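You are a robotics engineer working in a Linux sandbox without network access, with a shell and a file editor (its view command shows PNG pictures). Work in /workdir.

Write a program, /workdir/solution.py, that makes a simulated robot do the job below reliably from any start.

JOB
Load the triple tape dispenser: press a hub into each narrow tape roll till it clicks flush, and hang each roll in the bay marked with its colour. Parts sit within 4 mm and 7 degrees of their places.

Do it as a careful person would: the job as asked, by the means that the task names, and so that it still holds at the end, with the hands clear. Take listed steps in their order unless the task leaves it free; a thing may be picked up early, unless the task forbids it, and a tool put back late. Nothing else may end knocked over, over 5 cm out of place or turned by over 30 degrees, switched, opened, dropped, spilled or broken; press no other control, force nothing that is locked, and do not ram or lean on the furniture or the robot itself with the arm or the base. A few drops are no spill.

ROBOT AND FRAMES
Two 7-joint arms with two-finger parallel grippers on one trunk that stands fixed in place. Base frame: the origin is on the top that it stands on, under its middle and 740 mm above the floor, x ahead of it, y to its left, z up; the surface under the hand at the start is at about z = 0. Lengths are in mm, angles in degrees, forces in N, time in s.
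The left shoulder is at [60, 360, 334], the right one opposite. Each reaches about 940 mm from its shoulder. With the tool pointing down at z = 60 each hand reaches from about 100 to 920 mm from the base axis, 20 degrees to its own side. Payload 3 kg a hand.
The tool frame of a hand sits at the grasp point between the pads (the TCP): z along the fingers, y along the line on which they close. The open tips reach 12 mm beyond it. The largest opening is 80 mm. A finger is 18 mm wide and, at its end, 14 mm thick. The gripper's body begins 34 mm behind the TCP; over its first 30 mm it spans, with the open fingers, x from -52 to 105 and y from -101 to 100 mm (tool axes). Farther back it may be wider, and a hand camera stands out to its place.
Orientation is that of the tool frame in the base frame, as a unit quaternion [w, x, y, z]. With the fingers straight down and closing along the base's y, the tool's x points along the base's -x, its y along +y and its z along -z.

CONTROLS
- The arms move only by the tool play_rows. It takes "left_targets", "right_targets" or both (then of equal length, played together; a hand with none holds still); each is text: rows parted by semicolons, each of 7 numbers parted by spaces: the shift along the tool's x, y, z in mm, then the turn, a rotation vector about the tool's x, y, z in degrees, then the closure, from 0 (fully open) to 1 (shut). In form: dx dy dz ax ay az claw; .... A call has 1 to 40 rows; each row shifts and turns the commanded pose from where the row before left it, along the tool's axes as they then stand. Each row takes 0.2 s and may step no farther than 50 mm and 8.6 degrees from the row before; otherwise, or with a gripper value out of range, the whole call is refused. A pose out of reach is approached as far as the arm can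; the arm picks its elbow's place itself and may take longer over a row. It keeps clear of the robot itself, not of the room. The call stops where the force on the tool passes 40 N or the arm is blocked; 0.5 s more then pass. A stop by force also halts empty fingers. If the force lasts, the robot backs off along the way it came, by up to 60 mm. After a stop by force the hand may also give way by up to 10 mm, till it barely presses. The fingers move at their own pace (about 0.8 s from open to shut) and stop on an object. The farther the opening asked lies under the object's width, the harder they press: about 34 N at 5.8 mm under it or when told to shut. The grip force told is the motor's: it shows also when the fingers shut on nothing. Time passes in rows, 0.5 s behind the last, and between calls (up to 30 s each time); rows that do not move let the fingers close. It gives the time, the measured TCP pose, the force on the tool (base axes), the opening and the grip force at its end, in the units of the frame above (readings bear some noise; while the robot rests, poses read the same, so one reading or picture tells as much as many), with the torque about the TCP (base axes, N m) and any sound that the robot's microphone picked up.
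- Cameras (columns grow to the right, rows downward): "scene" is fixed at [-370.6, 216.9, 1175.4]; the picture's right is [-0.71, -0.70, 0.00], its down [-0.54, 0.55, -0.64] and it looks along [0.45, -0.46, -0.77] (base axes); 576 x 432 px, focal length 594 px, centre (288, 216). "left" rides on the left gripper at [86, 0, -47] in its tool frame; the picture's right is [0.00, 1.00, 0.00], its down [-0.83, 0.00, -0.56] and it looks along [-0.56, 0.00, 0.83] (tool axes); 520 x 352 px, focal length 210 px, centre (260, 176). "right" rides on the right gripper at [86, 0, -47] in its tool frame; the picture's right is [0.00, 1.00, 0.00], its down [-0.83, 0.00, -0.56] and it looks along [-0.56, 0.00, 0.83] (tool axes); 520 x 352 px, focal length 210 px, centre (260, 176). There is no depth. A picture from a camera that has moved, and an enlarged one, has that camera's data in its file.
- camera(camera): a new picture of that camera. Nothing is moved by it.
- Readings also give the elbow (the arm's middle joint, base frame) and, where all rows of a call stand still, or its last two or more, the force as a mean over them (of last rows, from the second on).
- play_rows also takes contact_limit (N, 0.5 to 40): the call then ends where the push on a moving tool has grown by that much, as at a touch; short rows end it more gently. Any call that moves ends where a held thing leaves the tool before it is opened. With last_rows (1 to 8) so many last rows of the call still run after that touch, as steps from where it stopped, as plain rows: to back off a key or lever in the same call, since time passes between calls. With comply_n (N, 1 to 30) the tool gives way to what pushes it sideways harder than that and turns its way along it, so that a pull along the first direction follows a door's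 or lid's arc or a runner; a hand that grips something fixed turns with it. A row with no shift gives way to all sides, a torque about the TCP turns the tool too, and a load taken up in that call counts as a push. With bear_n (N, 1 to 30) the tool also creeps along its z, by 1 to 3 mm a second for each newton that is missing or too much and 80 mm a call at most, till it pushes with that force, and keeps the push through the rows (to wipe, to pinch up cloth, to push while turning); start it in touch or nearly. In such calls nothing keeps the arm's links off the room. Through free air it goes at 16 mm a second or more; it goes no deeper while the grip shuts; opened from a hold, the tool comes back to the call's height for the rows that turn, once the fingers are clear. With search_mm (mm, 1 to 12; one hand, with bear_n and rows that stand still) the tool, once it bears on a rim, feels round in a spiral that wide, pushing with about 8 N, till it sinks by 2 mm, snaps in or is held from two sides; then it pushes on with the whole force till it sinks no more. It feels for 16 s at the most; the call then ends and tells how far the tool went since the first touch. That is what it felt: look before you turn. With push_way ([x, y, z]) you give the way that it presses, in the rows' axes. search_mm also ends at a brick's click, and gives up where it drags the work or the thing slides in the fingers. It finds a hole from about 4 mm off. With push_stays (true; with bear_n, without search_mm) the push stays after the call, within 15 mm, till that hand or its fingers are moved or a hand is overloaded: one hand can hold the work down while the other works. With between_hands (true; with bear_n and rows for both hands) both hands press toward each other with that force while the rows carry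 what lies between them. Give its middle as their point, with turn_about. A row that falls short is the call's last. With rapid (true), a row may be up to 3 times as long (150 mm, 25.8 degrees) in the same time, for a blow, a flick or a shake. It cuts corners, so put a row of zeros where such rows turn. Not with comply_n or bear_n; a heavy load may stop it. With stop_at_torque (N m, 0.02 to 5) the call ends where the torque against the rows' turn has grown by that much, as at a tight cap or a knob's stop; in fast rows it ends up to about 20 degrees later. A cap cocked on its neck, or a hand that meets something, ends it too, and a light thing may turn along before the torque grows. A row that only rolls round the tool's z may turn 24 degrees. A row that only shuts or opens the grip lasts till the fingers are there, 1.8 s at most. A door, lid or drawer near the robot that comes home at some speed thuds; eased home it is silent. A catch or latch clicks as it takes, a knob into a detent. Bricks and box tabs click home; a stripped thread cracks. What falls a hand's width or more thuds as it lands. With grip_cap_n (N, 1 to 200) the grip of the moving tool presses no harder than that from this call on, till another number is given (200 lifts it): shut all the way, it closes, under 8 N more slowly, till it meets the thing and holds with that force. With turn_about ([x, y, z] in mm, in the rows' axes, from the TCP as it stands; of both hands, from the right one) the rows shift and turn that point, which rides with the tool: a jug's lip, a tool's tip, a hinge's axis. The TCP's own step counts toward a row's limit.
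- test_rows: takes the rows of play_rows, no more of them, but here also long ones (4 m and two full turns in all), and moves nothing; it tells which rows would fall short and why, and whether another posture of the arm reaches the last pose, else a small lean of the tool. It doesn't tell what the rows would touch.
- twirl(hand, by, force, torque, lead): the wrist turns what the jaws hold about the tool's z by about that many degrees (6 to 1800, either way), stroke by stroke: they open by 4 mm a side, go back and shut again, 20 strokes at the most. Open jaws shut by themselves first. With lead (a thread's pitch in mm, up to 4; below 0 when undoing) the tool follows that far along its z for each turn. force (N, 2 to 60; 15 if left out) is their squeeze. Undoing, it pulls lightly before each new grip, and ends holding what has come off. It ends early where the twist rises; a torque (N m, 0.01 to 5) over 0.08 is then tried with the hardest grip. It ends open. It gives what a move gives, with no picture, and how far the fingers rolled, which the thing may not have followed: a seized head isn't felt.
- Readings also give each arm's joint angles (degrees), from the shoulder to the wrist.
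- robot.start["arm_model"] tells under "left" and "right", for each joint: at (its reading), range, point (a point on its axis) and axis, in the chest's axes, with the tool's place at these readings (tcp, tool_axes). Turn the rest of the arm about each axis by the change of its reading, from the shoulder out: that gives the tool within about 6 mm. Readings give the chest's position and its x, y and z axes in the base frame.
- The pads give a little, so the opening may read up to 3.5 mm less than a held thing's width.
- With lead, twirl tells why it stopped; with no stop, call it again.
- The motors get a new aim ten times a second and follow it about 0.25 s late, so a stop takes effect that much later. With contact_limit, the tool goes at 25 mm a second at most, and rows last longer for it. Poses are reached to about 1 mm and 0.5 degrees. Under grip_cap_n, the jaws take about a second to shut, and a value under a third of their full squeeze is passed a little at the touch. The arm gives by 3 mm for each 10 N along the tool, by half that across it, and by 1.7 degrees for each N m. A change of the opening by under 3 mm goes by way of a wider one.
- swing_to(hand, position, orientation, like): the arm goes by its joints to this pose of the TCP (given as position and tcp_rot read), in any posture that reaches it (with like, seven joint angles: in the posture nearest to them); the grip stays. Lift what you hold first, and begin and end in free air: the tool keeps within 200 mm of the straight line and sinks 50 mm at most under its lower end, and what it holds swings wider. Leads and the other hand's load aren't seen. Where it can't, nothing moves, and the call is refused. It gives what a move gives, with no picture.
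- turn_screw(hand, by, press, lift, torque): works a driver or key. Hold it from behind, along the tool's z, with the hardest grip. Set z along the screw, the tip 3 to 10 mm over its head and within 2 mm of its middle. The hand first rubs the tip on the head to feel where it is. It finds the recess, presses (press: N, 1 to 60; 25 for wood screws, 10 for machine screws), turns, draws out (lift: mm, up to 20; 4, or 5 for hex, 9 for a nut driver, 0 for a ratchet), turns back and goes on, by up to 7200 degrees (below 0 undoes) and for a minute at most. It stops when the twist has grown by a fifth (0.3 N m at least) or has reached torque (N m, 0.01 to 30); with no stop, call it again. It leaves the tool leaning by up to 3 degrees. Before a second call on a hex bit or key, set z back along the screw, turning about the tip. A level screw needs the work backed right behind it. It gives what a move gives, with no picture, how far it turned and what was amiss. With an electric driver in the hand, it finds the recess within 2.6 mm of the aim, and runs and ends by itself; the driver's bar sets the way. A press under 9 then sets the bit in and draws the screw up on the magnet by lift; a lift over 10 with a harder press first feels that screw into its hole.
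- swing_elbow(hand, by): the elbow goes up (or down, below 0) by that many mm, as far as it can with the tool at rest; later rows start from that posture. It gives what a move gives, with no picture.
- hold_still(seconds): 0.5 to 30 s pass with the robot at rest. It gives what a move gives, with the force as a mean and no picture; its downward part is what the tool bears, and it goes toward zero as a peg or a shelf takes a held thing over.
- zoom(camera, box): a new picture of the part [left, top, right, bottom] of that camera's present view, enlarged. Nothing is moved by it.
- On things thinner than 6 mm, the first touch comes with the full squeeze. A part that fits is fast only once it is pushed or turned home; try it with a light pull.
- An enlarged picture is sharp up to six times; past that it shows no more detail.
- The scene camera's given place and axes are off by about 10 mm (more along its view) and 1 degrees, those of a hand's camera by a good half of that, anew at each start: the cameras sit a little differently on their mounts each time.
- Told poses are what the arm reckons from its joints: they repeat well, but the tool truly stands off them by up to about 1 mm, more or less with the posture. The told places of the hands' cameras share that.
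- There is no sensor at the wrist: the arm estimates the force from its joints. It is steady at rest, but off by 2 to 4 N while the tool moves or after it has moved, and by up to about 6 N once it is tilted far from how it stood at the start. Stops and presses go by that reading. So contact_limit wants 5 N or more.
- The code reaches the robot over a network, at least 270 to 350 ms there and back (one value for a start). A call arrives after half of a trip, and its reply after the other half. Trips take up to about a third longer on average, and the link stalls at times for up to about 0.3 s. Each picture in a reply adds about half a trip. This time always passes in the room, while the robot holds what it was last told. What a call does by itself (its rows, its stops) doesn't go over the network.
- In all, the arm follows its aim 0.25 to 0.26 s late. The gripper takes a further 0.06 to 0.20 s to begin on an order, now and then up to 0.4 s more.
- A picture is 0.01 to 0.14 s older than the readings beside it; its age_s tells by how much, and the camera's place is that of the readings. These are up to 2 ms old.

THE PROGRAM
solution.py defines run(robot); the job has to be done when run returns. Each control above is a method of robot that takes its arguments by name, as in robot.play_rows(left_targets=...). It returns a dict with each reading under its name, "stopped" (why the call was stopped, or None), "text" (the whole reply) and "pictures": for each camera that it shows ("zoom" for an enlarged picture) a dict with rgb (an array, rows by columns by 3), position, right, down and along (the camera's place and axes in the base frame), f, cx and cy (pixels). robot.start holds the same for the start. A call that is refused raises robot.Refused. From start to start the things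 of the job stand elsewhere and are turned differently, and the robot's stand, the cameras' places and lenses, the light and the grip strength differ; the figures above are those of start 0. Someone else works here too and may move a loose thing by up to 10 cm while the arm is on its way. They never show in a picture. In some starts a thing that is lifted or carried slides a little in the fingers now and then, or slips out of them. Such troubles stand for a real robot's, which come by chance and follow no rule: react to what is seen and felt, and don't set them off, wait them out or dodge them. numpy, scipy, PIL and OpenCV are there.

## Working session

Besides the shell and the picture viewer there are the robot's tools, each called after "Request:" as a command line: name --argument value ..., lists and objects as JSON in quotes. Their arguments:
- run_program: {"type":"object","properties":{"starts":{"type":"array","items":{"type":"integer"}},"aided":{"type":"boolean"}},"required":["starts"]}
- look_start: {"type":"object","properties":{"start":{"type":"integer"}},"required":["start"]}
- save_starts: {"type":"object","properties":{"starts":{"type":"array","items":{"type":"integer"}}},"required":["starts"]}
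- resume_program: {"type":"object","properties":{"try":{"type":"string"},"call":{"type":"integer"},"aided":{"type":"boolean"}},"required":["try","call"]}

Start 0 reads:
time: 0.0
left_position: [564.6, -57.7, 283.5]
left_tcp_rot: [-0.001, 0.0, 1.0, 0.001]
left_contact_force: [0.0, 0.0, 0.0]
left_torque: [0.0, 0.0, 0.0]
left_opening: 80.1
left_grasp_force: 0.0
left_joint angles: [35.3, 21.0, 5.0, 97.3, -2.0, 61.9, 40.9]
left_elbow: [211.1, 243.9, 599.8]
right_position: [69.0, -779.6, 376.9]
right_tcp_rot: [0.0, 0.0, 1.0, 0.0]
right_contact_force: [0.0, 0.0, 0.0]
right_torque: [0.0, 0.0, 0.0]
right_opening: 80.1
right_grasp_force: 0.1
right_joint angles: [-87.8, -24.2, -0.9, 136.9, -0.4, 67.3, -88.5]
right_elbow: [57.2, -306.0, 655.9]
chest position: [-0.0, 0.0, 333.8]
chest axes: [[1.0, 0.0004, 0.0], [-0.0004, 1.0, 0.0], [0.0, 0.0, 1.0]]
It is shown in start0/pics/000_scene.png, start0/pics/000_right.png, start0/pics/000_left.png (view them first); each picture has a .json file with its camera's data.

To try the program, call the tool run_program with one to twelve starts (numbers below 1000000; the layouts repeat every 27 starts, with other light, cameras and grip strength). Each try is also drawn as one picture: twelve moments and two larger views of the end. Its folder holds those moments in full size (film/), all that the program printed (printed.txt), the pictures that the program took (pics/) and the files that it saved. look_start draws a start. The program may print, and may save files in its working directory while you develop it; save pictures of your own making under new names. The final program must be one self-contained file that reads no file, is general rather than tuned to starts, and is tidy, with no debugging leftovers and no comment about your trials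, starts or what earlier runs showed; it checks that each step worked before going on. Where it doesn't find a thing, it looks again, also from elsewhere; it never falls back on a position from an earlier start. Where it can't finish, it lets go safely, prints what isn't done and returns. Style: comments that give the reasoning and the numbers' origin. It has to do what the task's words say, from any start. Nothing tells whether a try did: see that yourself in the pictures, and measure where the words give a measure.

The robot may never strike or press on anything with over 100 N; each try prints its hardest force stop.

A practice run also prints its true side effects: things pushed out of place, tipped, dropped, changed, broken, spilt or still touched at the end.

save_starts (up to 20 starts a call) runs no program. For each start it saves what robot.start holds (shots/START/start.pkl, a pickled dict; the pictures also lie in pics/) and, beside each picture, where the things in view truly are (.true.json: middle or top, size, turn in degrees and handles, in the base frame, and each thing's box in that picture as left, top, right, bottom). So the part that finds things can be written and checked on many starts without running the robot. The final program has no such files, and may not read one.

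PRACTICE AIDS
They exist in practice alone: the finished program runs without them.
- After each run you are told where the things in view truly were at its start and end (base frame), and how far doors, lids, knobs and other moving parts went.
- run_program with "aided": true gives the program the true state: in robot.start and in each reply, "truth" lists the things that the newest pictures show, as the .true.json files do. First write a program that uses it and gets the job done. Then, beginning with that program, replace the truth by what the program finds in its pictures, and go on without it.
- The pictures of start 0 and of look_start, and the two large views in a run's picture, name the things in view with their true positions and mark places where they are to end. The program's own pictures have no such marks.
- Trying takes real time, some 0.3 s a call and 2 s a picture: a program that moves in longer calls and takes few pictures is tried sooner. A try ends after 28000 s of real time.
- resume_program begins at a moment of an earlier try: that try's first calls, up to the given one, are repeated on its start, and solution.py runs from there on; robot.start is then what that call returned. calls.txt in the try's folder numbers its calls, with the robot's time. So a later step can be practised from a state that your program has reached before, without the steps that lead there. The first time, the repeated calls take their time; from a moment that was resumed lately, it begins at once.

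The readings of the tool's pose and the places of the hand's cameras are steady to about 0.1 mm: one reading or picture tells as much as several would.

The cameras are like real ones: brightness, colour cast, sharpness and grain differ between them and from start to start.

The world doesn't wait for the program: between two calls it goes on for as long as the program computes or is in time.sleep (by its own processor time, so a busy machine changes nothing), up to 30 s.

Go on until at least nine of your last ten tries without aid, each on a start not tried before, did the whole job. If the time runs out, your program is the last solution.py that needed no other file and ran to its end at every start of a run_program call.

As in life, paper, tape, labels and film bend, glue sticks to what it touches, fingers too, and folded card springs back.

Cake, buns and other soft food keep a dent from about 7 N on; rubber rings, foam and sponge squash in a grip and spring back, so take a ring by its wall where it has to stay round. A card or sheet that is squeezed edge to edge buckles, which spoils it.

```bash
cd /workdir; ls -laR . | head -50; cat start0/pics/*.json; nproc; python3 -V
```

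```text
.:
total 16
drwxr-xr-x  4 agent agent 4096 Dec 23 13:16 .
drwxr-xr-x 22 root  root  4096 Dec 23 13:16 ..
drwxr-xr-x  2 agent agent 4096 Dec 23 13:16 pics
drwxr-xr-x  3 agent agent 4096 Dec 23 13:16 start0

./pics:
total 8
drwxr-xr-x 2 agent agent 4096 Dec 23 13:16 .
drwxr-xr-x 4 agent agent 4096 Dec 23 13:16 ..

./start0:
total 12
drwxr-xr-x 3 agent agent 4096 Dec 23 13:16 .
drwxr-xr-x 4 agent agent 4096 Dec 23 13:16 ..
drwxr-xr-x 2 agent agent 4096 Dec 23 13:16 pics

./start0/pics:
total 908
drwxr-xr-x 2 agent agent   4096 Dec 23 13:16 .
drwxr-xr-x 3 agent agent   4096 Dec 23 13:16 ..
-rw-r--r-- 1 agent agent    191 Jan  1  1970 000_left.json
-rw-r--r-- 1 agent agent 256331 Jan  1  1970 000_left.png
-rw-r--r-- 1 agent agent    191 Jan  1  1970 000_right.json
-rw-r--r-- 1 agent agent 271039 Jan  1  1970 000_right.png
-rw-r--r-- 1 agent agent    196 Jan  1  1970 000_scene.json
-rw-r--r-- 1 agent agent 372853 Jan  1  1970 000_scene.png
{"position": [478.0, -58.1, 330.7], "right": [0.0002, 1.0, -0.0], "down": [0.8276, -0.0002, 0.5614], "along": [0.5614, -0.0001, -0.8276], "f": 210.5, "cx": 260.0, "cy": 176.0, "age_s": 0.032}{"position": [-17.1, -778.8, 424.6], "right": [0.0008, 1.0, -0.0012], "down": [0.8266, 0.0, 0.5629], "along": [0.5629, -0.0014, -0.8266], "f": 210.5, "cx": 260.0, "cy": 176.0, "age_s": 0.047}{"position": [-370.6, 216.9, 1175.4], "right": [-0.7138, -0.7004, 0.0], "down": [-0.5363, 0.5466, -0.6431], "along": [0.4504, -0.459, -0.7658], "f": 593.5, "cx": 288.0, "cy": 216.0, "age_s": 0.06}2
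Python 3.13.15
```

View /workdir/start0/pics/000_scene.png

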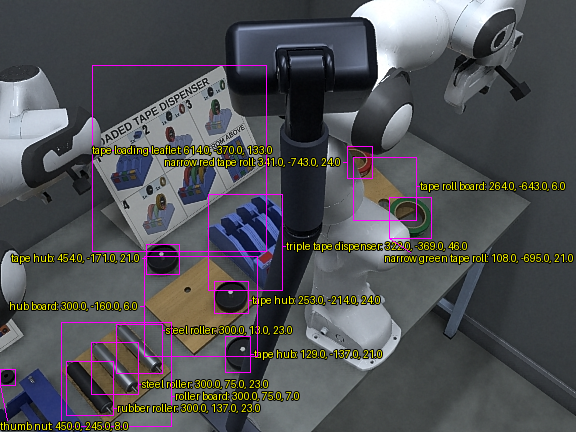

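View /workdir/start0/pics/000_left.png

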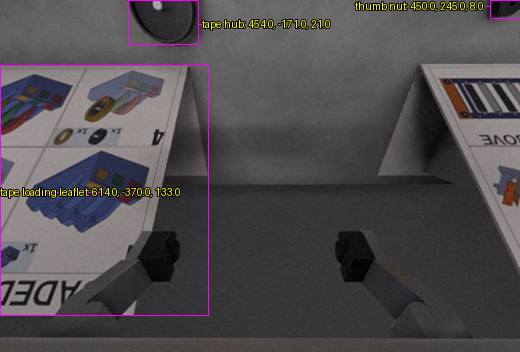

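View /workdir/start0/pics/000_right.png

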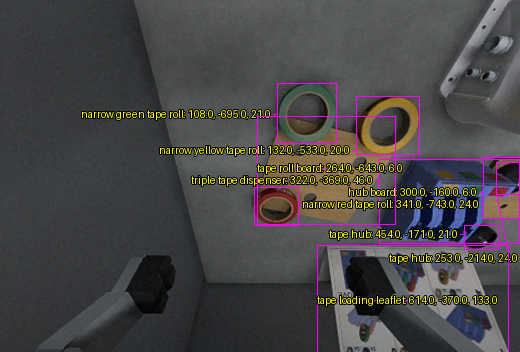

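Request:
save_starts --starts '[0,1,2,3,4,5,6,7,8,9,10,11,12,13]'

```text
shots/0: start.pkl, pics/000_scene.true.json, pics/000_right.true.json, pics/000_left.true.json
shots/1: start.pkl, pics/000_scene.true.json, pics/000_right.true.json, pics/000_left.true.json
shots/2: start.pkl, pics/000_scene.true.json, pics/000_right.true.json, pics/000_left.true.json
shots/3: start.pkl, pics/000_scene.true.json, pics/000_right.true.json, pics/000_left.true.json
shots/4: start.pkl, pics/000_scene.true.json, pics/000_right.true.json, pics/000_left.true.json
shots/5: start.pkl, pics/000_scene.true.json, pics/000_right.true.json, pics/000_left.true.json
shots/6: start.pkl, pics/000_scene.true.json, pics/000_right.true.json, pics/000_left.true.json
shots/7: start.pkl, pics/000_scene.true.json, pics/000_right.true.json, pics/000_left.true.json
shots/8: start.pkl, pics/000_scene.true.json, pics/000_right.true.json, pics/000_left.true.json
shots/9: start.pkl, pics/000_scene.true.json, pics/000_right.true.json, pics/000_left.true.json
shots/10: start.pkl, pics/000_scene.true.json, pics/000_right.true.json, pics/000_left.true.json
shots/11: start.pkl, pics/000_scene.true.json, pics/000_right.true.json, pics/000_left.true.json
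shots/12: start.pkl, pics/000_scene.true.json, pics/000_right.true.json, pics/000_left.true.json
shots/13: start.pkl, pics/000_scene.true.json, pics/000_right.true.json, pics/000_left.true.json
```

Request:
look_start --start 1

```text
time: 0.0
left_position: [552.5, -88.5, 325.4]
left_tcp_rot: [0.0, 0.0, 1.0, 0.0]
left_contact_force: [0.0, 0.0, 0.0]
left_torque: [0.0, 0.0, 0.0]
left_opening: 79.9
left_grasp_force: 0.1
left_joint angles: [38.0, 21.3, 5.1, 90.6, -2.0, 68.2, 43.6]
left_elbow: [205.9, 236.0, 599.0]
right_position: [402.4, -456.4, 310.4]
right_tcp_rot: [0.0, -0.001, 1.0, 0.0]
right_contact_force: [0.0, 0.0, 0.0]
right_torque: [0.0, 0.0, 0.0]
right_opening: 79.9
right_grasp_force: 0.0
right_joint angles: [-17.1, -33.3, 1.3, 154.1, 0.8, 59.1, -16.5]
right_elbow: [-39.0, -327.9, 643.0]
chest position: [-0.1, 0.1, 334.0]
chest axes: [[1.0, 0.0004, 0.0], [-0.0004, 1.0, 0.0], [0.0, 0.0, 1.0]]
pictures: runs/002_start1/pics/000_scene.png, runs/002_start1/pics/000_right.png, runs/002_start1/pics/000_left.png
```

Request:
save_starts --starts '[14,15,16,17,18,19,20,21,22,23,24,25,26]'

```text
shots/14: start.pkl, pics/000_scene.true.json, pics/000_right.true.json, pics/000_left.true.json
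shots/15: start.pkl, pics/000_scene.true.json, pics/000_right.true.json, pics/000_left.true.json
shots/16: start.pkl, pics/000_scene.true.json, pics/000_right.true.json, pics/000_left.true.json
shots/17: start.pkl, pics/000_scene.true.json, pics/000_right.true.json, pics/000_left.true.json
shots/18: start.pkl, pics/000_scene.true.json, pics/000_right.true.json, pics/000_left.true.json
shots/19: start.pkl, pics/000_scene.true.json, pics/000_right.true.json, pics/000_left.true.json
shots/20: start.pkl, pics/000_scene.true.json, pics/000_right.true.json, pics/000_left.true.json
shots/21: start.pkl, pics/000_scene.true.json, pics/000_right.true.json, pics/000_left.true.json
shots/22: start.pkl, pics/000_scene.true.json, pics/000_right.true.json, pics/000_left.true.json
shots/23: start.pkl, pics/000_scene.true.json, pics/000_right.true.json, pics/000_left.true.json
shots/24: start.pkl, pics/000_scene.true.json, pics/000_right.true.json, pics/000_left.true.json
shots/25: start.pkl, pics/000_scene.true.json, pics/000_right.true.json, pics/000_left.true.json
shots/26: start.pkl, pics/000_scene.true.json, pics/000_right.true.json, pics/000_left.true.json
```

```bash
cd /workdir; for c in scene right left; do cat shots/0/pics/000_$c.true.json; echo; done; python3 -c "
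import pickle
s=pickle.load(open('shots/0/start.pkl','rb'))
for k,v in s.items():
    if k!='pictures': print(k,':',v)
print({k:list(v) for k,v in s['pictures'].items()})
"; ls shots/0/pics; pip list 2>/dev/null
```

```text
{"time_s": 0.0, "things": [{"name": "triple tape dispenser", "centre": [322.0, -369.0, 46.0], "size": [156.0, 210.0, 92.0], "yaw": -93.0, "tilt": 0, "foot_top_z": [0.0, 92.0], "box": [208, 194, 282, 290]}, {"name": "narrow red tape roll", "centre": [341.0, -743.0, 24.0], "size": [108.0, 108.0, 24.0], "yaw": -157.0, "tilt": 0, "foot_top_z": [12.0, 36.0], "box": [347, 146, 372, 178]}, {"name": "narrow green tape roll", "centre": [108.0, -695.0, 21.0], "size": [108.0, 108.0, 24.0], "yaw": 140.0, "tilt": 10, "foot_top_z": [-3.0, 46.0], "box": [389, 197, 431, 238]}, {"name": "narrow yellow tape roll", "centre": [132.0, -533.0, 20.0], "size": [108.0, 108.0, 24.0], "yaw": 171.0, "tilt": 8, "foot_top_z": [-1.0, 40.0]}, {"name": "tape hub", "centre": [454.0, -171.0, 21.0], "size": [75.0, 75.0, 42.0], "yaw": -79.0, "tilt": 0, "foot_top_z": [0.0, 42.0], "box": [146, 244, 179, 274]}, {"name": "tape hub", "centre": [129.0, -137.0, 21.0], "size": [75.0, 75.0, 42.0], "yaw": 93.0, "tilt": 0, "foot_top_z": [0.0, 42.0], "box": [225, 336, 250, 372]}, {"name": "tape hub", "centre": [253.0, -214.0, 24.0], "size": [75.0, 75.0, 42.0], "yaw": 90.0, "tilt": 0, "foot_top_z": [3.0, 45.0], "box": [214, 281, 248, 313]}, {"name": "tape loading leaflet", "centre": [614.0, -370.0, 133.0], "size": [420.0, 193.0, 265.0], "yaw": -90.0, "tilt": 0, "foot_top_z": [0.0, 265.0], "box": [92, 65, 266, 251]}, {"name": "steel roller", "centre": [300.0, 13.0, 23.0], "size": [30.0, 30.0, 160.0], "yaw": 90.0, "tilt": 90, "foot_top_z": [5.0, 40.0], "box": [116, 324, 162, 373]}, {"name": "steel roller",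 "centre": [300.0, 75.0, 23.0], "size": [30.0, 30.0, 160.0], "yaw": 90.0, "tilt": 90, "foot_top_z": [5.0, 40.0], "box": [91, 342, 138, 394]}, {"name": "hub board", "centre": [300.0, -160.0, 6.0], "size": [190.0, 180.0, 12.0], "yaw": -90.0, "tilt": 0, "foot_top_z": [0.0, 12.0], "box": [144, 256, 257, 356]}, {"name": "roller board", "centre": [300.0, 75.0, 7.0], "size": [164.0, 170.0, 13.0], "yaw": -90.0, "tilt": 0, "foot_top_z": [0.0, 13.0], "box": [61, 322, 171, 426]}, {"name": "rubber roller", "centre": [300.0, 137.0, 23.0], "size": [31.0, 31.0, 160.0], "yaw": 90.0, "tilt": 90, "foot_top_z": [5.0, 41.0], "box": [66, 361, 113, 415]}, {"name": "thumb nut", "centre": [450.0, 245.0, 8.0], "size": [30.0, 30.0, 16.0], "yaw": 90.0, "tilt": 0, "foot_top_z": [0.0, 16.0], "box": [0, 369, 15, 385]}, {"name": "tape roll board", "centre": [264.0, -643.0, 6.0], "size": [260.0, 244.0, 12.0], "yaw": -104.0, "tilt": 0, "foot_top_z": [0.0, 12.0], "box": [353, 157, 416, 220]}]}
{"time_s": 0.0, "things": [{"name": "triple tape dispenser", "centre": [322.0, -369.0, 46.0], "size": [156.0, 210.0, 92.0], "yaw": -93.0, "tilt": 0, "foot_top_z": [0.0, 92.0], "box": [379, 159, 519, 243]}, {"name": "narrow red tape roll", "centre": [341.0, -743.0, 24.0], "size": [108.0, 108.0, 24.0], "yaw": -157.0, "tilt": 0, "foot_top_z": [12.0, 36.0], "box": [254, 187, 298, 225]}, {"name": "narrow green tape roll", "centre": [108.0, -695.0, 21.0], "size": [108.0, 108.0, 24.0], "yaw": 140.0, "tilt": 10, "foot_top_z": [-3.0, 46.0], "box": [277, 83, 336, 143]}, {"name": "narrow yellow tape roll", "centre": [132.0, -533.0, 20.0], "size": [108.0, 108.0, 24.0], "yaw": 171.0, "tilt": 8, "foot_top_z": [-1.0, 40.0], "box": [356, 96, 419, 154]}, {"name": "tape hub", "centre": [454.0, -171.0, 21.0], "size": [75.0, 75.0, 42.0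], "yaw": -79.0, "tilt": 0, "foot_top_z": [0.0, 42.0], "box": [464, 225, 498, 249]}, {"name": "tape hub", "centre": [129.0, -137.0, 21.0], "size": [75.0, 75.0, 42.0], "yaw": 93.0, "tilt": 0, "foot_top_z": [0.0, 42.0]}, {"name": "tape hub", "centre": [253.0, -214.0, 24.0], "size": [75.0, 75.0, 42.0], "yaw": 90.0, "tilt": 0, "foot_top_z": [3.0, 45.0], "box": [496, 162, 520, 194]}, {"name": "tape loading leaflet", "centre": [614.0, -370.0, 133.0], "size": [420.0, 193.0, 265.0], "yaw": -90.0, "tilt": 0, "foot_top_z": [0.0, 265.0], "box": [317, 245, 508, 352]}, {"name": "steel roller", "centre": [300.0, 13.0, 23.0], "size": [30.0, 30.0, 160.0], "yaw": 90.0, "tilt": 90, "foot_top_z": [5.0, 40.0]}, {"name": "steel roller", "centre": [300.0, 75.0, 23.0], "size": [30.0, 30.0, 160.0], "yaw": 90.0, "tilt": 90, "foot_top_z": [5.0, 40.0]}, {"name": "hub board", "centre": [300.0, -160.0, 6.0], "size": [190.0, 180.0, 12.0], "yaw": -90.0, "tilt": 0, "foot_top_z": [0.0, 12.0], "box": [483, 157, 520, 218]}, {"name": "roller board", "centre": [300.0, 75.0, 7.0], "size": [164.0, 170.0, 13.0], "yaw": -90.0, "tilt": 0, "foot_top_z": [0.0, 13.0]}, {"name": "rubber roller", "centre": [300.0, 137.0, 23.0], "size": [31.0, 31.0, 160.0], "yaw": 90.0, "tilt": 90, "foot_top_z": [5.0, 41.0]}, {"name": "thumb nut", "centre": [450.0, 245.0, 8.0], "size": [30.0, 30.0, 16.0], "yaw": 90.0, "tilt": 0, "foot_top_z": [0.0, 16.0]}, {"name": "tape roll board", "centre": [264.0, -643.0, 6.0], "size": [260.0, 244.0, 12.0], "yaw": -104.0, "tilt": 0, "foot_top_z": [0.0, 12.0], "box": [257, 116, 395, 224]}]}
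{"time_s": 0.0, "things": [{"name": "triple tape dispenser", "centre": [322.0, -369.0, 46.0], "size": [156.0, 210.0, 92.0], "yaw": -93.0, "tilt": 0, "foot_top_z": [0.0, 92.0]}, {"name": "narrow red tape roll", "centre": [341.0, -743.0, 24.0], "size": [108.0, 108.0, 24.0], "yaw": -157.0, "tilt": 0, "foot_top_z": [12.0, 36.0]}, {"name": "narrow green tape roll", "centre": [108.0, -695.0, 21.0], "size": [108.0, 108.0, 24.0], "yaw": 140.0, "tilt": 10, "foot_top_z": [-3.0, 46.0]}, {"name": "narrow yellow tape roll", "centre": [132.0, -533.0, 20.0], "size": [108.0, 108.0, 24.0], "yaw": 171.0, "tilt": 8, "foot_top_z": [-1.0, 40.0]}, {"name": "tape hub", "centre": [454.0, -171.0, 21.0], "size": [75.0, 75.0, 42.0], "yaw": -79.0, "tilt": 0, "foot_top_z": [0.0, 42.0], "box": [128, 0, 198, 44]}, {"name": "tape hub", "centre": [129.0, -137.0, 21.0], "size": [75.0, 75.0, 42.0], "yaw": 93.0, "tilt": 0, "foot_top_z": [0.0, 42.0]}, {"name": "tape hub", "centre": [253.0, -214.0, 24.0], "size": [75.0, 75.0, 42.0], "yaw": 90.0, "tilt": 0, "foot_top_z": [3.0, 45.0]}, {"name": "tape loading leaflet", "centre": [614.0, -370.0, 133.0], "size": [420.0, 193.0, 265.0], "yaw": -90.0, "tilt": 0, "foot_top_z": [0.0, 265.0], "box": [0, 65, 208, 315]}, {"name": "steel roller", "centre": [300.0, 13.0, 23.0], "size": [30.0, 30.0, 160.0], "yaw": 90.0, "tilt": 90, "foot_top_z": [5.0, 40.0]}, {"name": "steel roller", "centre": [300.0, 75.0, 23.0], "size": [30.0, 30.0, 160.0], "yaw": 90.0, "tilt": 90, "foot_top_z": [5.0, 40.0]}, {"name": "hub board", "centre": [300.0, -160.0, 6.0], "size": [190.0, 180.0, 12.0], "yaw": -90.0, "tilt": 0, "foot_top_z": [0.0, 12.0]}, {"name": "roller board", "centre": [300.0, 75.0, 7.0], "size": [164.0, 170.0, 13.0], "yaw": -90.0, "tilt": 0, "foot_top_z": [0.0, 13.0]}, {"name":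 "rubber roller", "centre": [300.0, 137.0, 23.0], "size": [31.0, 31.0, 160.0], "yaw": 90.0, "tilt": 90, "foot_top_z": [5.0, 41.0]}, {"name": "thumb nut", "centre": [450.0, 245.0, 8.0], "size": [30.0, 30.0, 16.0], "yaw": 90.0, "tilt": 0, "foot_top_z": [0.0, 16.0], "box": [490, 0, 520, 18]}, {"name": "tape roll board", "centre": [264.0, -643.0, 6.0], "size": [260.0, 244.0, 12.0], "yaw": -104.0, "tilt": 0, "foot_top_z": [0.0, 12.0]}]}
stopped : None
text : time: 0.0
left_position: [564.6, -57.7, 283.5]
left_tcp_rot: [-0.001, 0.0, 1.0, 0.001]
left_contact_force: [0.0, 0.0, 0.0]
left_torque: [0.0, 0.0, 0.0]
left_opening: 80.1
left_grasp_force: 0.0
left_joint angles: [35.3, 21.0, 5.0, 97.3, -2.0, 61.9, 40.9]
left_elbow: [211.1, 243.9, 599.8]
right_position: [69.0, -779.6, 376.9]
right_tcp_rot: [0.0, 0.0, 1.0, 0.0]
right_contact_force: [0.0, 0.0, 0.0]
right_torque: [0.0, 0.0, 0.0]
right_opening: 80.1
right_grasp_force: 0.1
right_joint angles: [-87.8, -24.2, -0.9, 136.9, -0.4, 67.3, -88.5]
right_elbow: [57.2, -306.0, 655.9]
chest position: [-0.0, 0.0, 333.8]
chest axes: [[1.0, 0.0004, 0.0], [-0.0004, 1.0, 0.0], [0.0, 0.0, 1.0]]
time : 0.0
left_position : [564.6, -57.7, 283.5]
left_tcp_rot : [-0.001, 0.0, 1.0, 0.001]
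left_contact_force : [0.0, 0.0, 0.0]
left_torque : [0.0, 0.0, 0.0]
left_opening : 80.1
left_grasp_force : 0.0
left_joint angles : [35.3, 21.0, 5.0, 97.3, -2.0, 61.9, 40.9]
left_elbow : [211.1, 243.9, 599.8]
right_position : [69.0, -779.6, 376.9]
right_tcp_rot : [0.0, 0.0, 1.0, 0.0]
right_contact_force : [0.0, 0.0, 0.0]
right_torque : [0.0, 0.0, 0.0]
right_opening : 80.1
right_grasp_force : 0.1
right_joint angles : [-87.8, -24.2, -0.9, 136.9, -0.4, 67.3, -88.5]
right_elbow : [57.2, -306.0, 655.9]
chest position : [-0.0, 0.0, 333.8]
chest axes : [[1.0, 0.0004, 0.0], [-0.0004, 1.0, 0.0], [0.0, 0.0, 1.0]]
arm_model : {'left': {'at': [35.27, 21.02, 5.0, 97.27, -2.04, 61.9, 40.9], 'range': [[-164.0, 164.0], [-99.0, 99.0], [-164.0, 164.0], [6.0, 174.0], [-164.0, 164.0], [-33.0, 179.0], [-209.0, 119.0]], 'point': [[60.0, 360.0, 0.0], [60.0, 360.0, 0.0], [152.5, 294.5, 295.0], [211.0, 244.4, 265.5], [498.2, -0.5, 156.7], [498.2, -0.5, 156.7], [564.6, -58.0, 49.6]], 'axis': [[0.0, 0.0, -1.0], [0.5774, 0.8165, 0.0], [-0.2929, 0.2071, -0.9335], [0.6417, 0.7663, -0.0313], [-0.6661, 0.577, 0.4725], [0.6548, 0.7558, 0.0], [0.0013, -0.0011, 1.0]], 'slides': [False, False, False, False, False, False, False], 'tcp': [564.4, -57.9, -50.4], 'tool_axes': [[-1.0, 0.0, 0.0013], [0.0, 1.0, 0.0011], [-0.0013, 0.0011, -1.0]]}, 'right': {'at': [-87.77, -24.2, -0.95, 136.89, -0.38, 67.32, -88.45], 'range': [[-164.0, 164.0], [-99.0, 99.0], [-164.0, 164.0], [6.0, 174.0], [-164.0, 164.0], [-33.0, 179.0], [-209.0, 119.0]], 'point': [[60.0, -360.0, 0.0], [60.0, -360.0, 0.0], [55.0, -230.6, 288.3], [56.5, -305.8, 322.1], [66.2, -691.8, 250.0], [66.2, -691.8, 250.0], [68.6, -779.7, 143.0]], 'axis': [[0.0, 0.0, 1.0], [0.9992, 0.039, 0.0], [-0.016, 0.4096, 0.9121], [0.9997, 0.0239, 0.0068], [0.0247, -0.9222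, -0.3859], [0.9997, 0.0265, 0.0007], [0.0007, 0.0002, -1.0]], 'slides': [False, False, False, False, False, False, False], 'tcp': [68.7, -779.7, 43.0], 'tool_axes': [[-1.0, 0.0006, -0.0007], [0.0006, 1.0, 0.0002], [0.0007, 0.0002, -1.0]]}}
{'scene': ['position', 'right', 'down', 'along', 'f', 'cx', 'cy', 'age_s', 'rgb'], 'right': ['position', 'right', 'down', 'along', 'f', 'cx', 'cy', 'age_s', 'rgb'], 'left': ['position', 'right', 'down', 'along', 'f', 'cx', 'cy', 'age_s', 'rgb']}
000_left.json
000_left.png
000_left.true.json
000_right.json
000_right.png
000_right.true.json
000_scene.json
000_scene.png
000_scene.true.json
```

View /workdir/runs/002_start1/pics/000_scene.png

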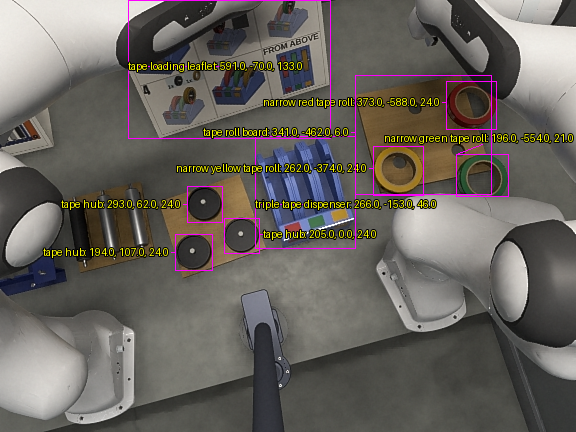

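View /workdir/runs/002_start1/pics/000_right.png

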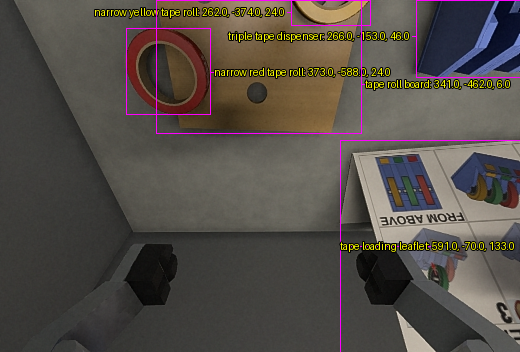

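```bash
cd /workdir; mkdir -p dev; cat > dev/survey.py <<'E'
import pickle,json,numpy as np,cv2
ims=[]
for i in range(27):
    s=pickle.load(open(f'shots/{i}/start.pkl','rb'))
    T={}
    th=json.load(open(f'shots/{i}/pics/000_scene.true.json'))['things']
    print('---',i,'cam',s['pictures']['scene']['position'],s['pictures']['scene']['f'],s['pictures']['right']['f'],'L',s['left_position'],'R',s['right_position'], s['right_tcp_rot'], s['chest position'])
    for t in th:
        if 'tape' in t['name'] or 'hub' in t['name']:
            print('   ',t['name'],t['centre'],t['size'],t['yaw'],t['tilt'])
    print('    other:',[(t['name'],t['centre'][:2]) for t in th if not('tape' in t['name'] or 'hub' in t['name'])])
    im=s['pictures']['scene']['rgb'][:,:,::-1].copy()
    cv2.putText(im,str(i),(5,25),0,1,(0,255,255),2)
    ims.append(im)
for k in range(3):
    cv2.imwrite(f'dev/m{k}.png',np.vstack([np.hstack(ims[k*9+r*3:k*9+r*3+3]) for r in range(3)]))
E
python3 dev/survey.py | sed 's/\.0//g; s/narrow //; s/triple tape //'
```

```text
--- 0 cam [-370.6  216.9 1175.4] 593.5 210.5 L [564.6, -57.7, 283.5] R [69, -779.6, 376.9] [0, 0, 1, 0] [-0, 0, 333.8]
    dispenser [322, -369, 46] [156, 210, 92] -93 0
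    red tape roll [341, -743, 24] [108, 108, 24] -157 0
    green tape roll [108, -695, 21] [108, 108, 24] 140 10
    yellow tape roll [132, -533, 20] [108, 108, 24] 171 8
    tape hub [454, -171, 21] [75, 75, 42] -79 0
    tape hub [129, -137, 21] [75, 75, 42] 93 0
    tape hub [253, -214, 24] [75, 75, 42] 90 0
    tape loading leaflet [614, -370, 133] [420, 193, 265] -90 0
    hub board [300, -160, 6] [190, 180, 12] -90 0
    tape roll board [264, -643, 6] [260, 244, 12] -104 0
    other: [('steel roller', [300, 13]), ('steel roller', [300, 75]), ('roller board', [300, 75]), ('rubber roller', [300, 137]), ('thumb nut', [450, 245])]
--- 1 cam [  -6.1  -41.6 1059.7] 473.3 210.5 L [552.5, -88.5, 325.4] R [402.4, -456.4, 310.4] [0, -001, 1, 0] [-0.1, 0.1, 334]
    dispenser [266, -153, 46] [156, 210, 92] -87 0
    red tape roll [373, -588, 24] [108, 108, 24] -133 0
    green tape roll [196, -554, 21] [108, 108, 24] -52 10
    yellow tape roll [262, -374, 24] [108, 108, 24] -173 0
    tape hub [194, 107, 24] [75, 75, 42] 95 0
    tape hub [293, 62, 24] [75, 75, 42] 95 0
    tape hub [205, 0, 24] [75, 75, 42] 95 0
    tape loading leaflet [591, -70, 133] [420, 193, 265] -85 0
    tape roll board [341, -462, 6] [260, 244, 12] -93 0
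    other: []
--- 2 cam [  44.7 -104.8 1098.1] 593.5 210.5 L [499.7, 330.2, 349.5] R [512.9, -164.6, 373.2] [0, 0, 1, 0] [-0.1, -0, 334.1]
    dispenser [268, 19, 46] [156, 210, 92] -87 0
    red tape roll [465, -282, 24] [108, 108, 24] 6 0
    green tape roll [330, -408, 20] [108, 108, 24] -56 8
    yellow tape roll [288, -182, 24] [108, 108, 24] -162 0
    tape hub [257, 318, 24] [75, 75, 42] 78 0
    tape hub [337, 245, 24] [75, 75, 42] 78 0
    tape hub [234, 212, 24] [75, 75, 42] 78 0
    tape loading leaflet [614, 30, 133] [420, 193, 265] -90 0
    tape roll board [357, -243, 6] [260, 244, 12] -82 0
    hub board [292, 255, 6] [190, 180, 12] -102 0
    other: [('steel roller', [300, 413]), ('steel roller', [300, 475]), ('roller board', [300, 475]), ('rubber roller', [300, 537])]
--- 3 cam [   2.6  123.7 1081.9] 330.2 210.5 L [545.7, 312.1, 273.1] R [694.3, -360.3, 272.4] [0, 0, 1, -001] [0.2, -0.2, 334.1]
    dispenser [197, 30, 46] [156, 210, 92] 96 0
    red tape roll [357, -179, 24] [108, 108, 24] -110 0
    green tape roll [289, -386, 22] [108, 108, 24] -101 11
    yellow tape roll [144, -208, 20] [108, 108, 24] 151 9
    tape hub [151, 250, 21] [75, 75, 42] 176 0
    tape hub [351, 267, 24] [75, 75, 42] 87 0
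    tape hub [255, 217, 24] [75, 75, 42] 87 0
    tape loading leaflet [563, 107, 133] [420, 193, 265] -90 0
    hub board [304, 269, 6] [190, 180, 12] -93 0
    other: [('steel roller', [300, 413]), ('steel roller', [300, 475]), ('roller board', [300, 475])]
--- 4 cam [-102.9  -25.1 1371.2] 593.5 210.5 L [484.7, -24.1, 274.8] R [69.1, -779.7, 371.3] [0, 0, 1, 0] [0, -0.1, 334.1]
    dispenser [326, -352, 46] [156, 210, 92] -91 0
    red tape roll [404, -512, 24] [108, 108, 24] -83 0
    green tape roll [269, -761, 20] [108, 108, 24] 103 9
    yellow tape roll [119, -550, 19] [108, 108, 24] -130 7
    tape hub [197, -66, 24] [75, 75, 42] 87 0
    tape hub [288, -124, 24] [75, 75, 42] 87 0
    tape hub [192, -174, 24] [75, 75, 42] 87 0
    tape loading leaflet [582, -325, 133] [420, 193, 265] -90 0
    hub board [241, -122, 6] [190, 180, 12] -93 0
    other: [('steel roller', [300, 13]), ('steel roller', [300, 75]), ('roller board', [300, 75]), ('rubber roller', [300, 137]), ('thumb nut', [450, 245]), ('thumb nut', [450, 320])]
--- 5 cam [  33.7   37.5 1047.8] 503.4 210.5 L [472.7, 238.7, 332] R [552.7, -89.7, 345.2] [0, 0, 1, 0] [-0.1, 0, 334.1]
    dispenser [355, 28, 46] [156, 210, 92] -96 0
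    red tape roll [426, -323, 24] [108, 108, 24] 5 0
    green tape roll [250, -377, 20] [108, 108, 24] 43 9
    yellow tape roll [268, -149, 24] [108, 108, 24] -178 0
    tape hub [257, 323, 24] [75, 75, 42] 76 0
    tape hub [335, 248, 24] [75, 75, 42] 76 0
    tape hub [231, 219, 24] [75, 75, 42] 76 0
    tape loading leaflet [598, -29, 133] [420, 193, 265] -88 0
    hub board [289, 259, 6] [190, 180, 12] -104 0
    tape roll board [318, -227, 6] [260, 244, 12] -98 0
    other: [('steel roller', [300, 413]), ('steel roller', [300, 475]), ('roller board', [300, 475])]
--- 6 cam [ -35.3   83.5 1021.3] 537 210.5 L [529.7, 285.6, 286.5] R [575, -143.8, 321.9] [0, 0, 1, 0] [0.1, -0, 333.9]
    dispenser [309, 30, 46] [156, 210, 92] -81 0
    red tape roll [408, -264, 24] [108, 108, 24] -69 0
    green tape roll [279, -375, 24] [108, 108, 24] 122 0
    yellow tape roll [205, -224, 24] [108, 108, 24] -143 0
    tape hub [251, 328, 24] [75, 75, 42] 86 0
    tape hub [341, 267, 24] [75, 75, 42] 86 0
    tape hub [243, 220, 24] [75, 75, 42] 86 0
    tape loading leaflet [591, 57, 133] [420, 193, 265] -85 0
    hub board [294, 271, 6] [190, 180, 12] -94 0
    tape roll board [291, -259, 6] [260, 244, 12] -63 0
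    other: [('steel roller', [300, 413]), ('steel roller', [300, 475]), ('roller board', [300, 475])]
--- 7 cam [-848.3  683.1  836.7] 593.5 210.5 L [556.8, -62.6, 299.2] R [68.6, -779.5, 313.9] [-001, -002, 1, 001] [-0.1, -0, 333.8]
    dispenser [282, -351, 46] [156, 210, 92] -90 0
    red tape roll [331, -535, 24] [108, 108, 24] -104 0
    green tape roll [169, -732, 21] [108, 108, 24] -91 10
    yellow tape roll [124, -535, 21] [108, 108, 24] 56 10
    tape hub [267, -95, 24] [75, 75, 42] 90 0
    tape hub [461, -258, 21] [75, 75, 42] 179 0
    tape hub [267, -203, 24] [75, 75, 42] 90 0
    hub board [314, -149, 6] [190, 180, 12] -90 0
    tape loading leaflet [615, -397, 133] [420, 193, 265] -91 0
    tape roll board [264, -598, 6] [260, 244, 12] -89 0
    other: [('steel roller', [300, 13]), ('steel roller', [300, 75]), ('roller board', [300, 75]), ('rubber roller', [300, 137]), ('thumb nut', [450, 245])]
--- 8 cam [ -16.7   96.8 1014.7] 454.1 210.5 L [589.5, 307.6, 327.5] R [627.3, -157.8, 291.8] [-001, 001, 1, 0] [-0.1, -0.1, 334]
    dispenser [333, 42, 46] [156, 210, 92] 90 0
    red tape roll [415, -176, 24] [108, 108, 24] 44 0
    green tape roll [239, -316, 21] [108, 108, 24] -3 9
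    yellow tape roll [237, -140, 22] [108, 108, 24] 143 11
    tape hub [276, 306, 24] [75, 75, 42] 94 0
    tape hub [374, 259, 24] [75, 75, 42] 94 0
    tape hub [284, 198, 24] [75, 75, 42] 94 0
    tape loading leaflet [613, -68, 133] [420, 193, 265] -89 0
    tape roll board [372, -213, 6] [260, 244, 12] -90 0
    hub board [327, 256, 6] [190, 180, 12] -86 0
    other: [('steel roller', [300, 413])]
--- 9 cam [-647.6  764.7 1005.5] 593.5 210.5 L [476.8, -86.5, 366.9] R [68.9, -779.9, 269.4] [0, 0, 1, 0] [0.1, 0.1, 333.9]
    dispenser [310, -329, 46] [156, 210, 92] -90 0
    red tape roll [291, -540, 24] [108, 108, 24] 62 0
    green tape roll [178, -728, 22] [108, 108, 24] -175 11
    yellow tape roll [95, -600, 24] [108, 108, 24] 98 0
    tape hub [173, -31, 24] [75, 75, 42] 84 0
    tape hub [261, -94, 24] [75, 75, 42] 84 0
    tape hub [162, -138, 24] [75, 75, 42] 84 0
    tape loading leaflet [545, -254, 133] [420, 193, 265] -90 0
    tape roll board [197, -587, 6] [260, 244, 12] -88 0
    hub board [214, -89, 6] [190, 180, 12] -96 0
    other: [('steel roller', [250, 63])]
--- 10 cam [  52.8 -195.4 1087. ] 518.2 210.5 L [484.4, -25.1, 271.3] R [68.9, -779.8, 360.6] [0, 0, 1, 0] [-0.1, -0.1, 333.9]
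    dispenser [296, -265, 46] [156, 210, 92] -83 0
    red tape roll [432, -529, 24] [108, 108, 24] -13 0
    green tape roll [229, -691, 20] [108, 108, 24] 123 9
    yellow tape roll [187, -517, 19] [108, 108, 24] 13 7
    tape hub [336, 24, 24] [75, 75, 42] 93 0
    tape hub [434, -24, 24] [75, 75, 42] 93 0
    tape hub [343, -84, 24] [75, 75, 42] 93 0
    hub board [387, -27, 6] [190, 180, 12] -87 0
    tape loading leaflet [618, -264, 133] [420, 193, 265] -89 0
    other: [('steel roller', [300, 113]), ('steel roller', [300, 175]), ('roller board', [300, 175]), ('rubber roller', [300, 237])]
--- 11 cam [-419.6  505.7 1414.3] 593.5 210.5 L [477, -87.6, 369.8] R [68.6, -779.5, 357.7] [0, 001, 1, -001] [0.1, 0.2, 334]
    dispenser [308, -314, 46] [156, 210, 92] -89 0
    red tape roll [397, -668, 24] [108, 108, 24] -17 0
    green tape roll [174, -741, 20] [108, 108, 24] 135 8
    yellow tape roll [140, -549, 19] [108, 108, 24] -38 8
    tape hub [267, -35, 24] [75, 75, 42] 95 0
    tape hub [365, -82, 24] [75, 75, 42] 95 0
    tape hub [276, -143, 24] [75, 75, 42] 95 0
    tape loading leaflet [557, -261, 133] [420, 193, 265] -94 0
    hub board [318, -85, 6] [190, 180, 12] -85 0
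    other: [('steel roller', [250, 63])]
--- 12 cam [  19.6  -82.1 1105.4] 540.5 210.5 L [614.4, 73.1, 317] R [480.3, -316.6, 275.1] [0, -001, 1, -001] [-0.2, -0.1, 333.9]
    dispenser [278, -64, 46] [156, 210, 92] 93 0
    red tape roll [442, -455, 24] [108, 108, 24] 108 0
    green tape roll [240, -510, 20] [108, 108, 24] -101 9
    yellow tape roll [283, -293, 24] [108, 108, 24] -169 0
    tape hub [189, 223, 24] [75, 75, 42] 80 0
    tape hub [273, 154, 24] [75, 75, 42] 80 0
    tape hub [171, 116, 24] [75, 75, 42] 80 0
    tape loading leaflet [591, -38, 133] [420, 193, 265] -90 0
    tape roll board [344, -362, 6] [260, 244, 12] -89 0
    other: []
--- 13 cam [  61.7 -151.5 1052.1] 520.4 210.5 L [558.4, -44.3, 298.2] R [435.7, -511.2, 322.6] [0, 0, 1, 0] [-0, 0, 334]
    dispenser [288, -188, 46] [156, 210, 92] -91 0
    red tape roll [425, -544, 24] [108, 108, 24] 94 0
    green tape roll [246, -587, 22] [108, 108, 24] 80 11
    yellow tape roll [240, -428, 24] [108, 108, 24] -89 0
    tape hub [265, 82, 24] [75, 75, 42] 93 0
    tape hub [96, -170, 21] [75, 75, 42] 97 0
    tape hub [270, -25, 24] [75, 75, 42] 93 0
    tape loading leaflet [599, -174, 133] [420, 193, 265] -93 0
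    tape roll board [325, -456, 6] [260, 244, 12] -98 0
    hub board [314, 31, 6] [190, 180, 12] -87 0
    other: []
--- 14 cam [   1.1 -113.9 1065.3] 457.1 210.5 L [662.2, 116.3, 361.5] R [591.1, -339.7, 284] [0, 0, 1, 0] [-0.1, 0, 334.2]
    dispenser [304, -56, 46] [156, 210, 92] -93 0
    red tape roll [372, -223, 24] [108, 108, 24] 101 0
    green tape roll [258, -390, 24] [108, 108, 24] -142 0
    yellow tape roll [219, -232, 21] [108, 108, 24] -91 10
    tape hub [202, 208, 24] [75, 75, 42] 92 0
    tape hub [298, 157, 24] [75, 75, 42] 92 0
    tape hub [206, 100, 24] [75, 75, 42] 92 0
    tape loading leaflet [614, -70, 133] [420, 193, 265] -90 0
    tape roll board [364, -316, 6] [260, 244, 12] -85 0
    other: []
--- 15 cam [-15.1 258.  825.6] 475.4 210.5 L [485.3, -11.2, 282.4] R [68.9, -780.1, 366.9] [001, 001, 1, -001] [0.1, -0.1, 333.9]
    dispenser [359, -373, 46] [156, 210, 92] -99 0
    red tape roll [355, -672, 24] [108, 108, 24] 6 0
    green tape roll [145, -720, 23] [108, 108, 24] -91 12
    yellow tape roll [205, -560, 24] [108, 108, 24] -39 0
    tape hub [213, -99, 24] [75, 75, 42] 91 0
    tape hub [308, -152, 24] [75, 75, 42] 91 0
    tape hub [214, -207, 24] [75, 75, 42] 91 0
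    hub board [261, -153, 6] [190, 180, 12] -89 0
    tape loading leaflet [587, -372, 133] [420, 193, 265] -90 0
    tape roll board [270, -645, 6] [260, 244, 12] -107 0
    other: [('steel roller', [300, 13]), ('steel roller', [300, 75]), ('roller board', [300, 75]), ('rubber roller', [300, 137]), ('thumb nut', [450, 245]), ('thumb nut', [450, 320])]
--- 16 cam [-351.7  530.2  910.3] 593.5 210.5 L [566.1, -12.1, 287.1] R [69.1, -779.8, 308.6] [0, -001, 1, 0] [0, 0, 333.8]
    dispenser [289, -376, 46] [156, 210, 92] -83 0
    red tape roll [358, -706, 24] [108, 108, 24] 57 0
    green tape roll [144, -753, 21] [108, 108, 24] 128 9
    yellow tape roll [226, -556, 24] [108, 108, 24] 178 0
    tape hub [239, -72, 24] [75, 75, 42] 85 0
    tape hub [328, -133, 24] [75, 75, 42] 85 0
    tape hub [230, -179, 24] [75, 75, 42] 85 0
    tape loading leaflet [553, -294, 133] [420, 193, 265] -86 0
    tape roll board [271, -638, 6] [260, 244, 12] -102 0
    hub board [281, -129, 6] [190, 180, 12] -95 0
    other: [('steel roller', [300, 13]), ('steel roller', [300, 75]), ('thumb nut', [450, 245]), ('roller board', [300, 75]), ('roller track leaflet', [614, 380]), ('thumb nut', [450, 320])]
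--- 17 cam [-253.8 -109.3 1412.6] 593.5 210.5 L [539.1, -0.6, 325.7] R [69.1, -779.8, 341.5] [0, 0, 1, 001] [-0.1, -0.1, 334.1]
    dispenser [333, -275, 46] [156, 210, 92] -88 0
    red tape roll [366, -448, 24] [108, 108, 24] 92 0
    green tape roll [224, -695, 19] [108, 108, 24] -49 8
    yellow tape roll [136, -540, 19] [108, 108, 24] -166 8
    tape hub [341, 6, 24] [75, 75, 42] 75 0
    tape hub [419, -70, 24] [75, 75, 42] 75 0
    tape hub [71, -174, 21] [75, 75, 42] 60 0
    tape loading leaflet [612, -234, 133] [420, 193, 265] -89 0
    hub board [373, -58, 6] [190, 180, 12] -105 0
    other: [('steel roller', [300, 113]), ('steel roller', [300, 175]), ('roller board', [300, 175])]
--- 18 cam [ -74.7   -5.3 1055.3] 575.2 210.5 L [468, 232.5, 325.8] R [553.3, -84.5, 302.1] [0, 0, 1, 0] [0, 0, 334]
    dispenser [208, 34, 46] [156, 210, 92] 94 0
    red tape roll [384, -231, 24] [108, 108, 24] 84 0
    green tape roll [350, -405, 22] [108, 108, 24] 5 12
    yellow tape roll [205, -195, 23] [108, 108, 24] 47 12
    tape hub [201, 313, 24] [75, 75, 42] 98 0
    tape hub [419, 70, 21] [75, 75, 42] 70 0
    tape hub [216, 206, 24] [75, 75, 42] 98 0
    tape loading leaflet [615, 28, 133] [420, 193, 265] -90 0
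    hub board [255, 266, 6] [190, 180, 12] -82 0
    tape roll board [327, -263, 6] [260, 244, 12] -95 0
    other: [('steel roller', [300, 413]), ('steel roller', [300, 475]), ('roller board', [300, 475])]
--- 19 cam [  57.1 -123.2 1069.8] 327.7 210.5 L [548.3, 433.5, 336.3] R [634.2, -7, 283.4] [0, 0, 1, 0] [-0.1, 0.3, 334]
    dispenser [346, 78, 46] [156, 210, 92] 89 0
    red tape roll [431, -202, 24] [108, 108, 24] -5 0
    green tape roll [184, -243, 21] [108, 108, 24] 43 9
    yellow tape roll [271, -87, 24] [108, 108, 24] -171 0
    tape hub [288, 332, 24] [75, 75, 42] 95 0
    tape hub [387, 287, 24] [75, 75, 42] 95 0
    tape hub [298, 225, 24] [75, 75, 42] 95 0
    tape loading leaflet [610, 94, 133] [420, 193, 265] -94 0
    hub board [340, 283, 6] [190, 180, 12] -85 0
    tape roll board [331, -158, 6] [260, 244, 12] -91 0
    other: [('steel roller', [300, 463]), ('steel roller', [300, 525]), ('roller board', [300, 525]), ('rubber roller', [300, 587]), ('thumb nut', [450, 695])]
--- 20 cam [  -2.3  -56.5 1050.8] 520.3 210.5 L [596.7, 322.8, 269.8] R [626.1, -184, 316.7] [001, 0, 1, 0] [0.1, 0.1, 333.9]
    dispenser [328, 49, 46] [156, 210, 92] -89 0
    red tape roll [365, -188, 24] [108, 108, 24] 98 0
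    green tape roll [247, -367, 20] [108, 108, 24] -41 8
    yellow tape roll [149, -131, 21] [108, 108, 24] -65 9
    tape hub [308, 315, 24] [75, 75, 42] 84 0
    tape hub [396, 251, 24] [75, 75, 42] 84 0
    tape hub [296, 208, 24] [75, 75, 42] 84 0
    tape loading leaflet [593, 74, 133] [420, 193, 265] -92 0
    hub board [349, 256, 6] [190, 180, 12] -96 0
    tape roll board [304, -197, 6] [260, 244, 12] -82 0
    other: [('steel roller', [300, 413]), ('steel roller', [300, 475]), ('roller board', [300, 475]), ('thumb nut', [450, 645]), ('rubber roller', [300, 537])]
--- 21 cam [-1117.   1836.6  1129.4] 593.5 210.5 L [531.8, -67.5, 350] R [68.7, -780, 342.7] [0, 0, 1, 0] [-0, -0.1, 334.1]
    dispenser [312, -431, 46] [156, 210, 92] 88 0
    red tape roll [331, -795, 24] [108, 108, 24] -17 0
    green tape roll [149, -759, 24] [108, 108, 24] -13 0
    yellow tape roll [114, -565, 19] [108, 108, 24] 168 7
    tape hub [145, -130, 21] [75, 75, 42] -109 0
    tape hub [368, -228, 24] [75, 75, 42] 77 0
    tape hub [264, -259, 24] [75, 75, 42] 77 0
    tape roll board [252, -687, 6] [260, 244, 12] -105 0
    hub board [322, -217, 6] [190, 180, 12] -103 0
    other: [('steel roller', [250, -37]), ('steel roller', [250, 25]), ('thumb nut', [400, 195])]
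--- 22 cam [-116.1  -67.1  889.5] 248.6 210.5 L [593, -38.1, 272.5] R [68.8, -780, 322.4] [0, 0, 1, 0] [0, 0, 334]
    dispenser [291, -370, 46] [156, 210, 92] -95 0
    red tape roll [299, -633, 24] [108, 108, 24] 99 0
    green tape roll [258, -794, 21] [108, 108, 24] -113 9
    yellow tape roll [159, -607, 24] [108, 108, 24] 87 0
    tape hub [227, -97, 24] [75, 75, 42] 95 0
    tape hub [459, -188, 21] [75, 75, 42] -174 0
    tape hub [237, -205, 24] [75, 75, 42] 95 0
    tape loading leaflet [614, -370, 133] [420, 193, 265] -90 0
    tape roll board [238, -643, 6] [260, 244, 12] -81 0
    hub board [279, -146, 6] [190, 180, 12] -85 0
    other: [('steel roller', [300, 13]), ('steel roller', [300, 75]), ('thumb nut', [450, 245]), ('roller board', [300, 75]), ('rubber roller', [300, 137])]
--- 23 cam [-64.1 144.  919.1] 499.2 210.5 L [621.6, -30.4, 284.7] R [367.1, -491.9, 346.4] [-001, 0, 1, 0] [-0, -0.1, 334]
    dispenser [296, -351, 46] [156, 210, 92] -91 0
    red tape roll [347, -647, 24] [108, 108, 24] -101 0
    green tape roll [158, -725, 22] [108, 108, 24] 71 11
    tape hub [218, -74, 24] [75, 75, 42] 91 0
    tape hub [313, -126, 24] [75, 75, 42] 91 0
    tape hub [220, -182, 24] [75, 75, 42] 91 0
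    tape loading leaflet [546, -262, 133] [420, 193, 265] -85 0
    tape roll board [245, -587, 6] [260, 244, 12] -93 0
    other: [('steel roller', [300, 13]), ('thumb nut', [450, 245]), ('steel roller', [300, 75]), ('roller board', [300, 75]), ('rubber roller', [300, 137])]
--- 24 cam [-75.9 272.2 700.1] 545.5 210.5 L [552.4, -91.7, 320.4] R [69, -779.8, 321.5] [0, 0, 1, 0] [-0.1, 0, 334]
    dispenser [291, -322, 46] [156, 210, 92] -99 0
    red tape roll [361, -585, 24] [108, 108, 24] 60 0
    green tape roll [171, -738, 21] [108, 108, 24] 130 10
    yellow tape roll [200, -544, 24] [108, 108, 24] -162 0
    tape hub [245, -52, 24] [75, 75, 42] 85 0
    tape hub [335, -114, 24] [75, 75, 42] 85 0
    tape hub [237, -160, 24] [75, 75, 42] 85 0
    tape loading leaflet [543, -265, 133] [420, 193, 265] -86 0
    hub board [288, -110, 6] [190, 180, 12] -95 0
    tape roll board [270, -605, 6] [260, 244, 12] -82 0
    other: []
--- 25 cam [ 101.6    9.3 1058. ] 552.2 210.5 L [544.1, 315, 314.8] R [620.4, -149.2, 286.9] [0, 0, 1, 0] [0, -0.1, 333.9]
    dispenser [318, 32, 46] [156, 210, 92] -87 0
    red tape roll [403, -305, 24] [108, 108, 24] -32 0
    green tape roll [220, -288, 24] [108, 108, 24] -29 0
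    yellow tape roll [298, -147, 24] [108, 108, 24] 173 0
    tape hub [249, 292, 24] [75, 75, 42] 85 0
    tape hub [338, 229, 24] [75, 75, 42] 85 0
    tape hub [239, 184, 24] [75, 75, 42] 85 0
    tape loading leaflet [615, 24, 133] [420, 193, 265] -91 0
    hub board [291, 234, 6] [190, 180, 12] -95 0
    tape roll board [335, -232, 6] [260, 244, 12] -107 0
    other: [('steel roller', [300, 413]), ('steel roller', [300, 475]), ('roller board', [300, 475]), ('rubber roller', [300, 537])]
--- 26 cam [  87.6   53.2 1060.3] 593.5 210.5 L [467.3, 282.2, 355.3] R [533.2, -143.5, 318.8] [0, 0, 1, 0] [-0.1, 0.3, 333.8]
    dispenser [323, 33, 46] [156, 210, 92] -90 0
    red tape roll [348, -341, 24] [108, 108, 24] -13 0
    green tape roll [219, -303, 24] [108, 108, 24] -4 0
    yellow tape roll [251, -147, 24] [108, 108, 24] 173 0
    tape hub [339, 297, 24] [75, 75, 42] 88 0
    tape hub [430, 239, 24] [75, 75, 42] 88 0
    tape hub [334, 189, 24] [75, 75, 42] 88 0
    tape loading leaflet [604, 41, 133] [420, 193, 265] -88 0
    hub board [383, 241, 6] [190, 180, 12] -92 0
    tape roll board [329, -252, 6] [260, 244, 12] -99 0
    other: [('steel roller', [300, 413]), ('steel roller', [300, 475]), ('roller board', [300, 475])]
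```

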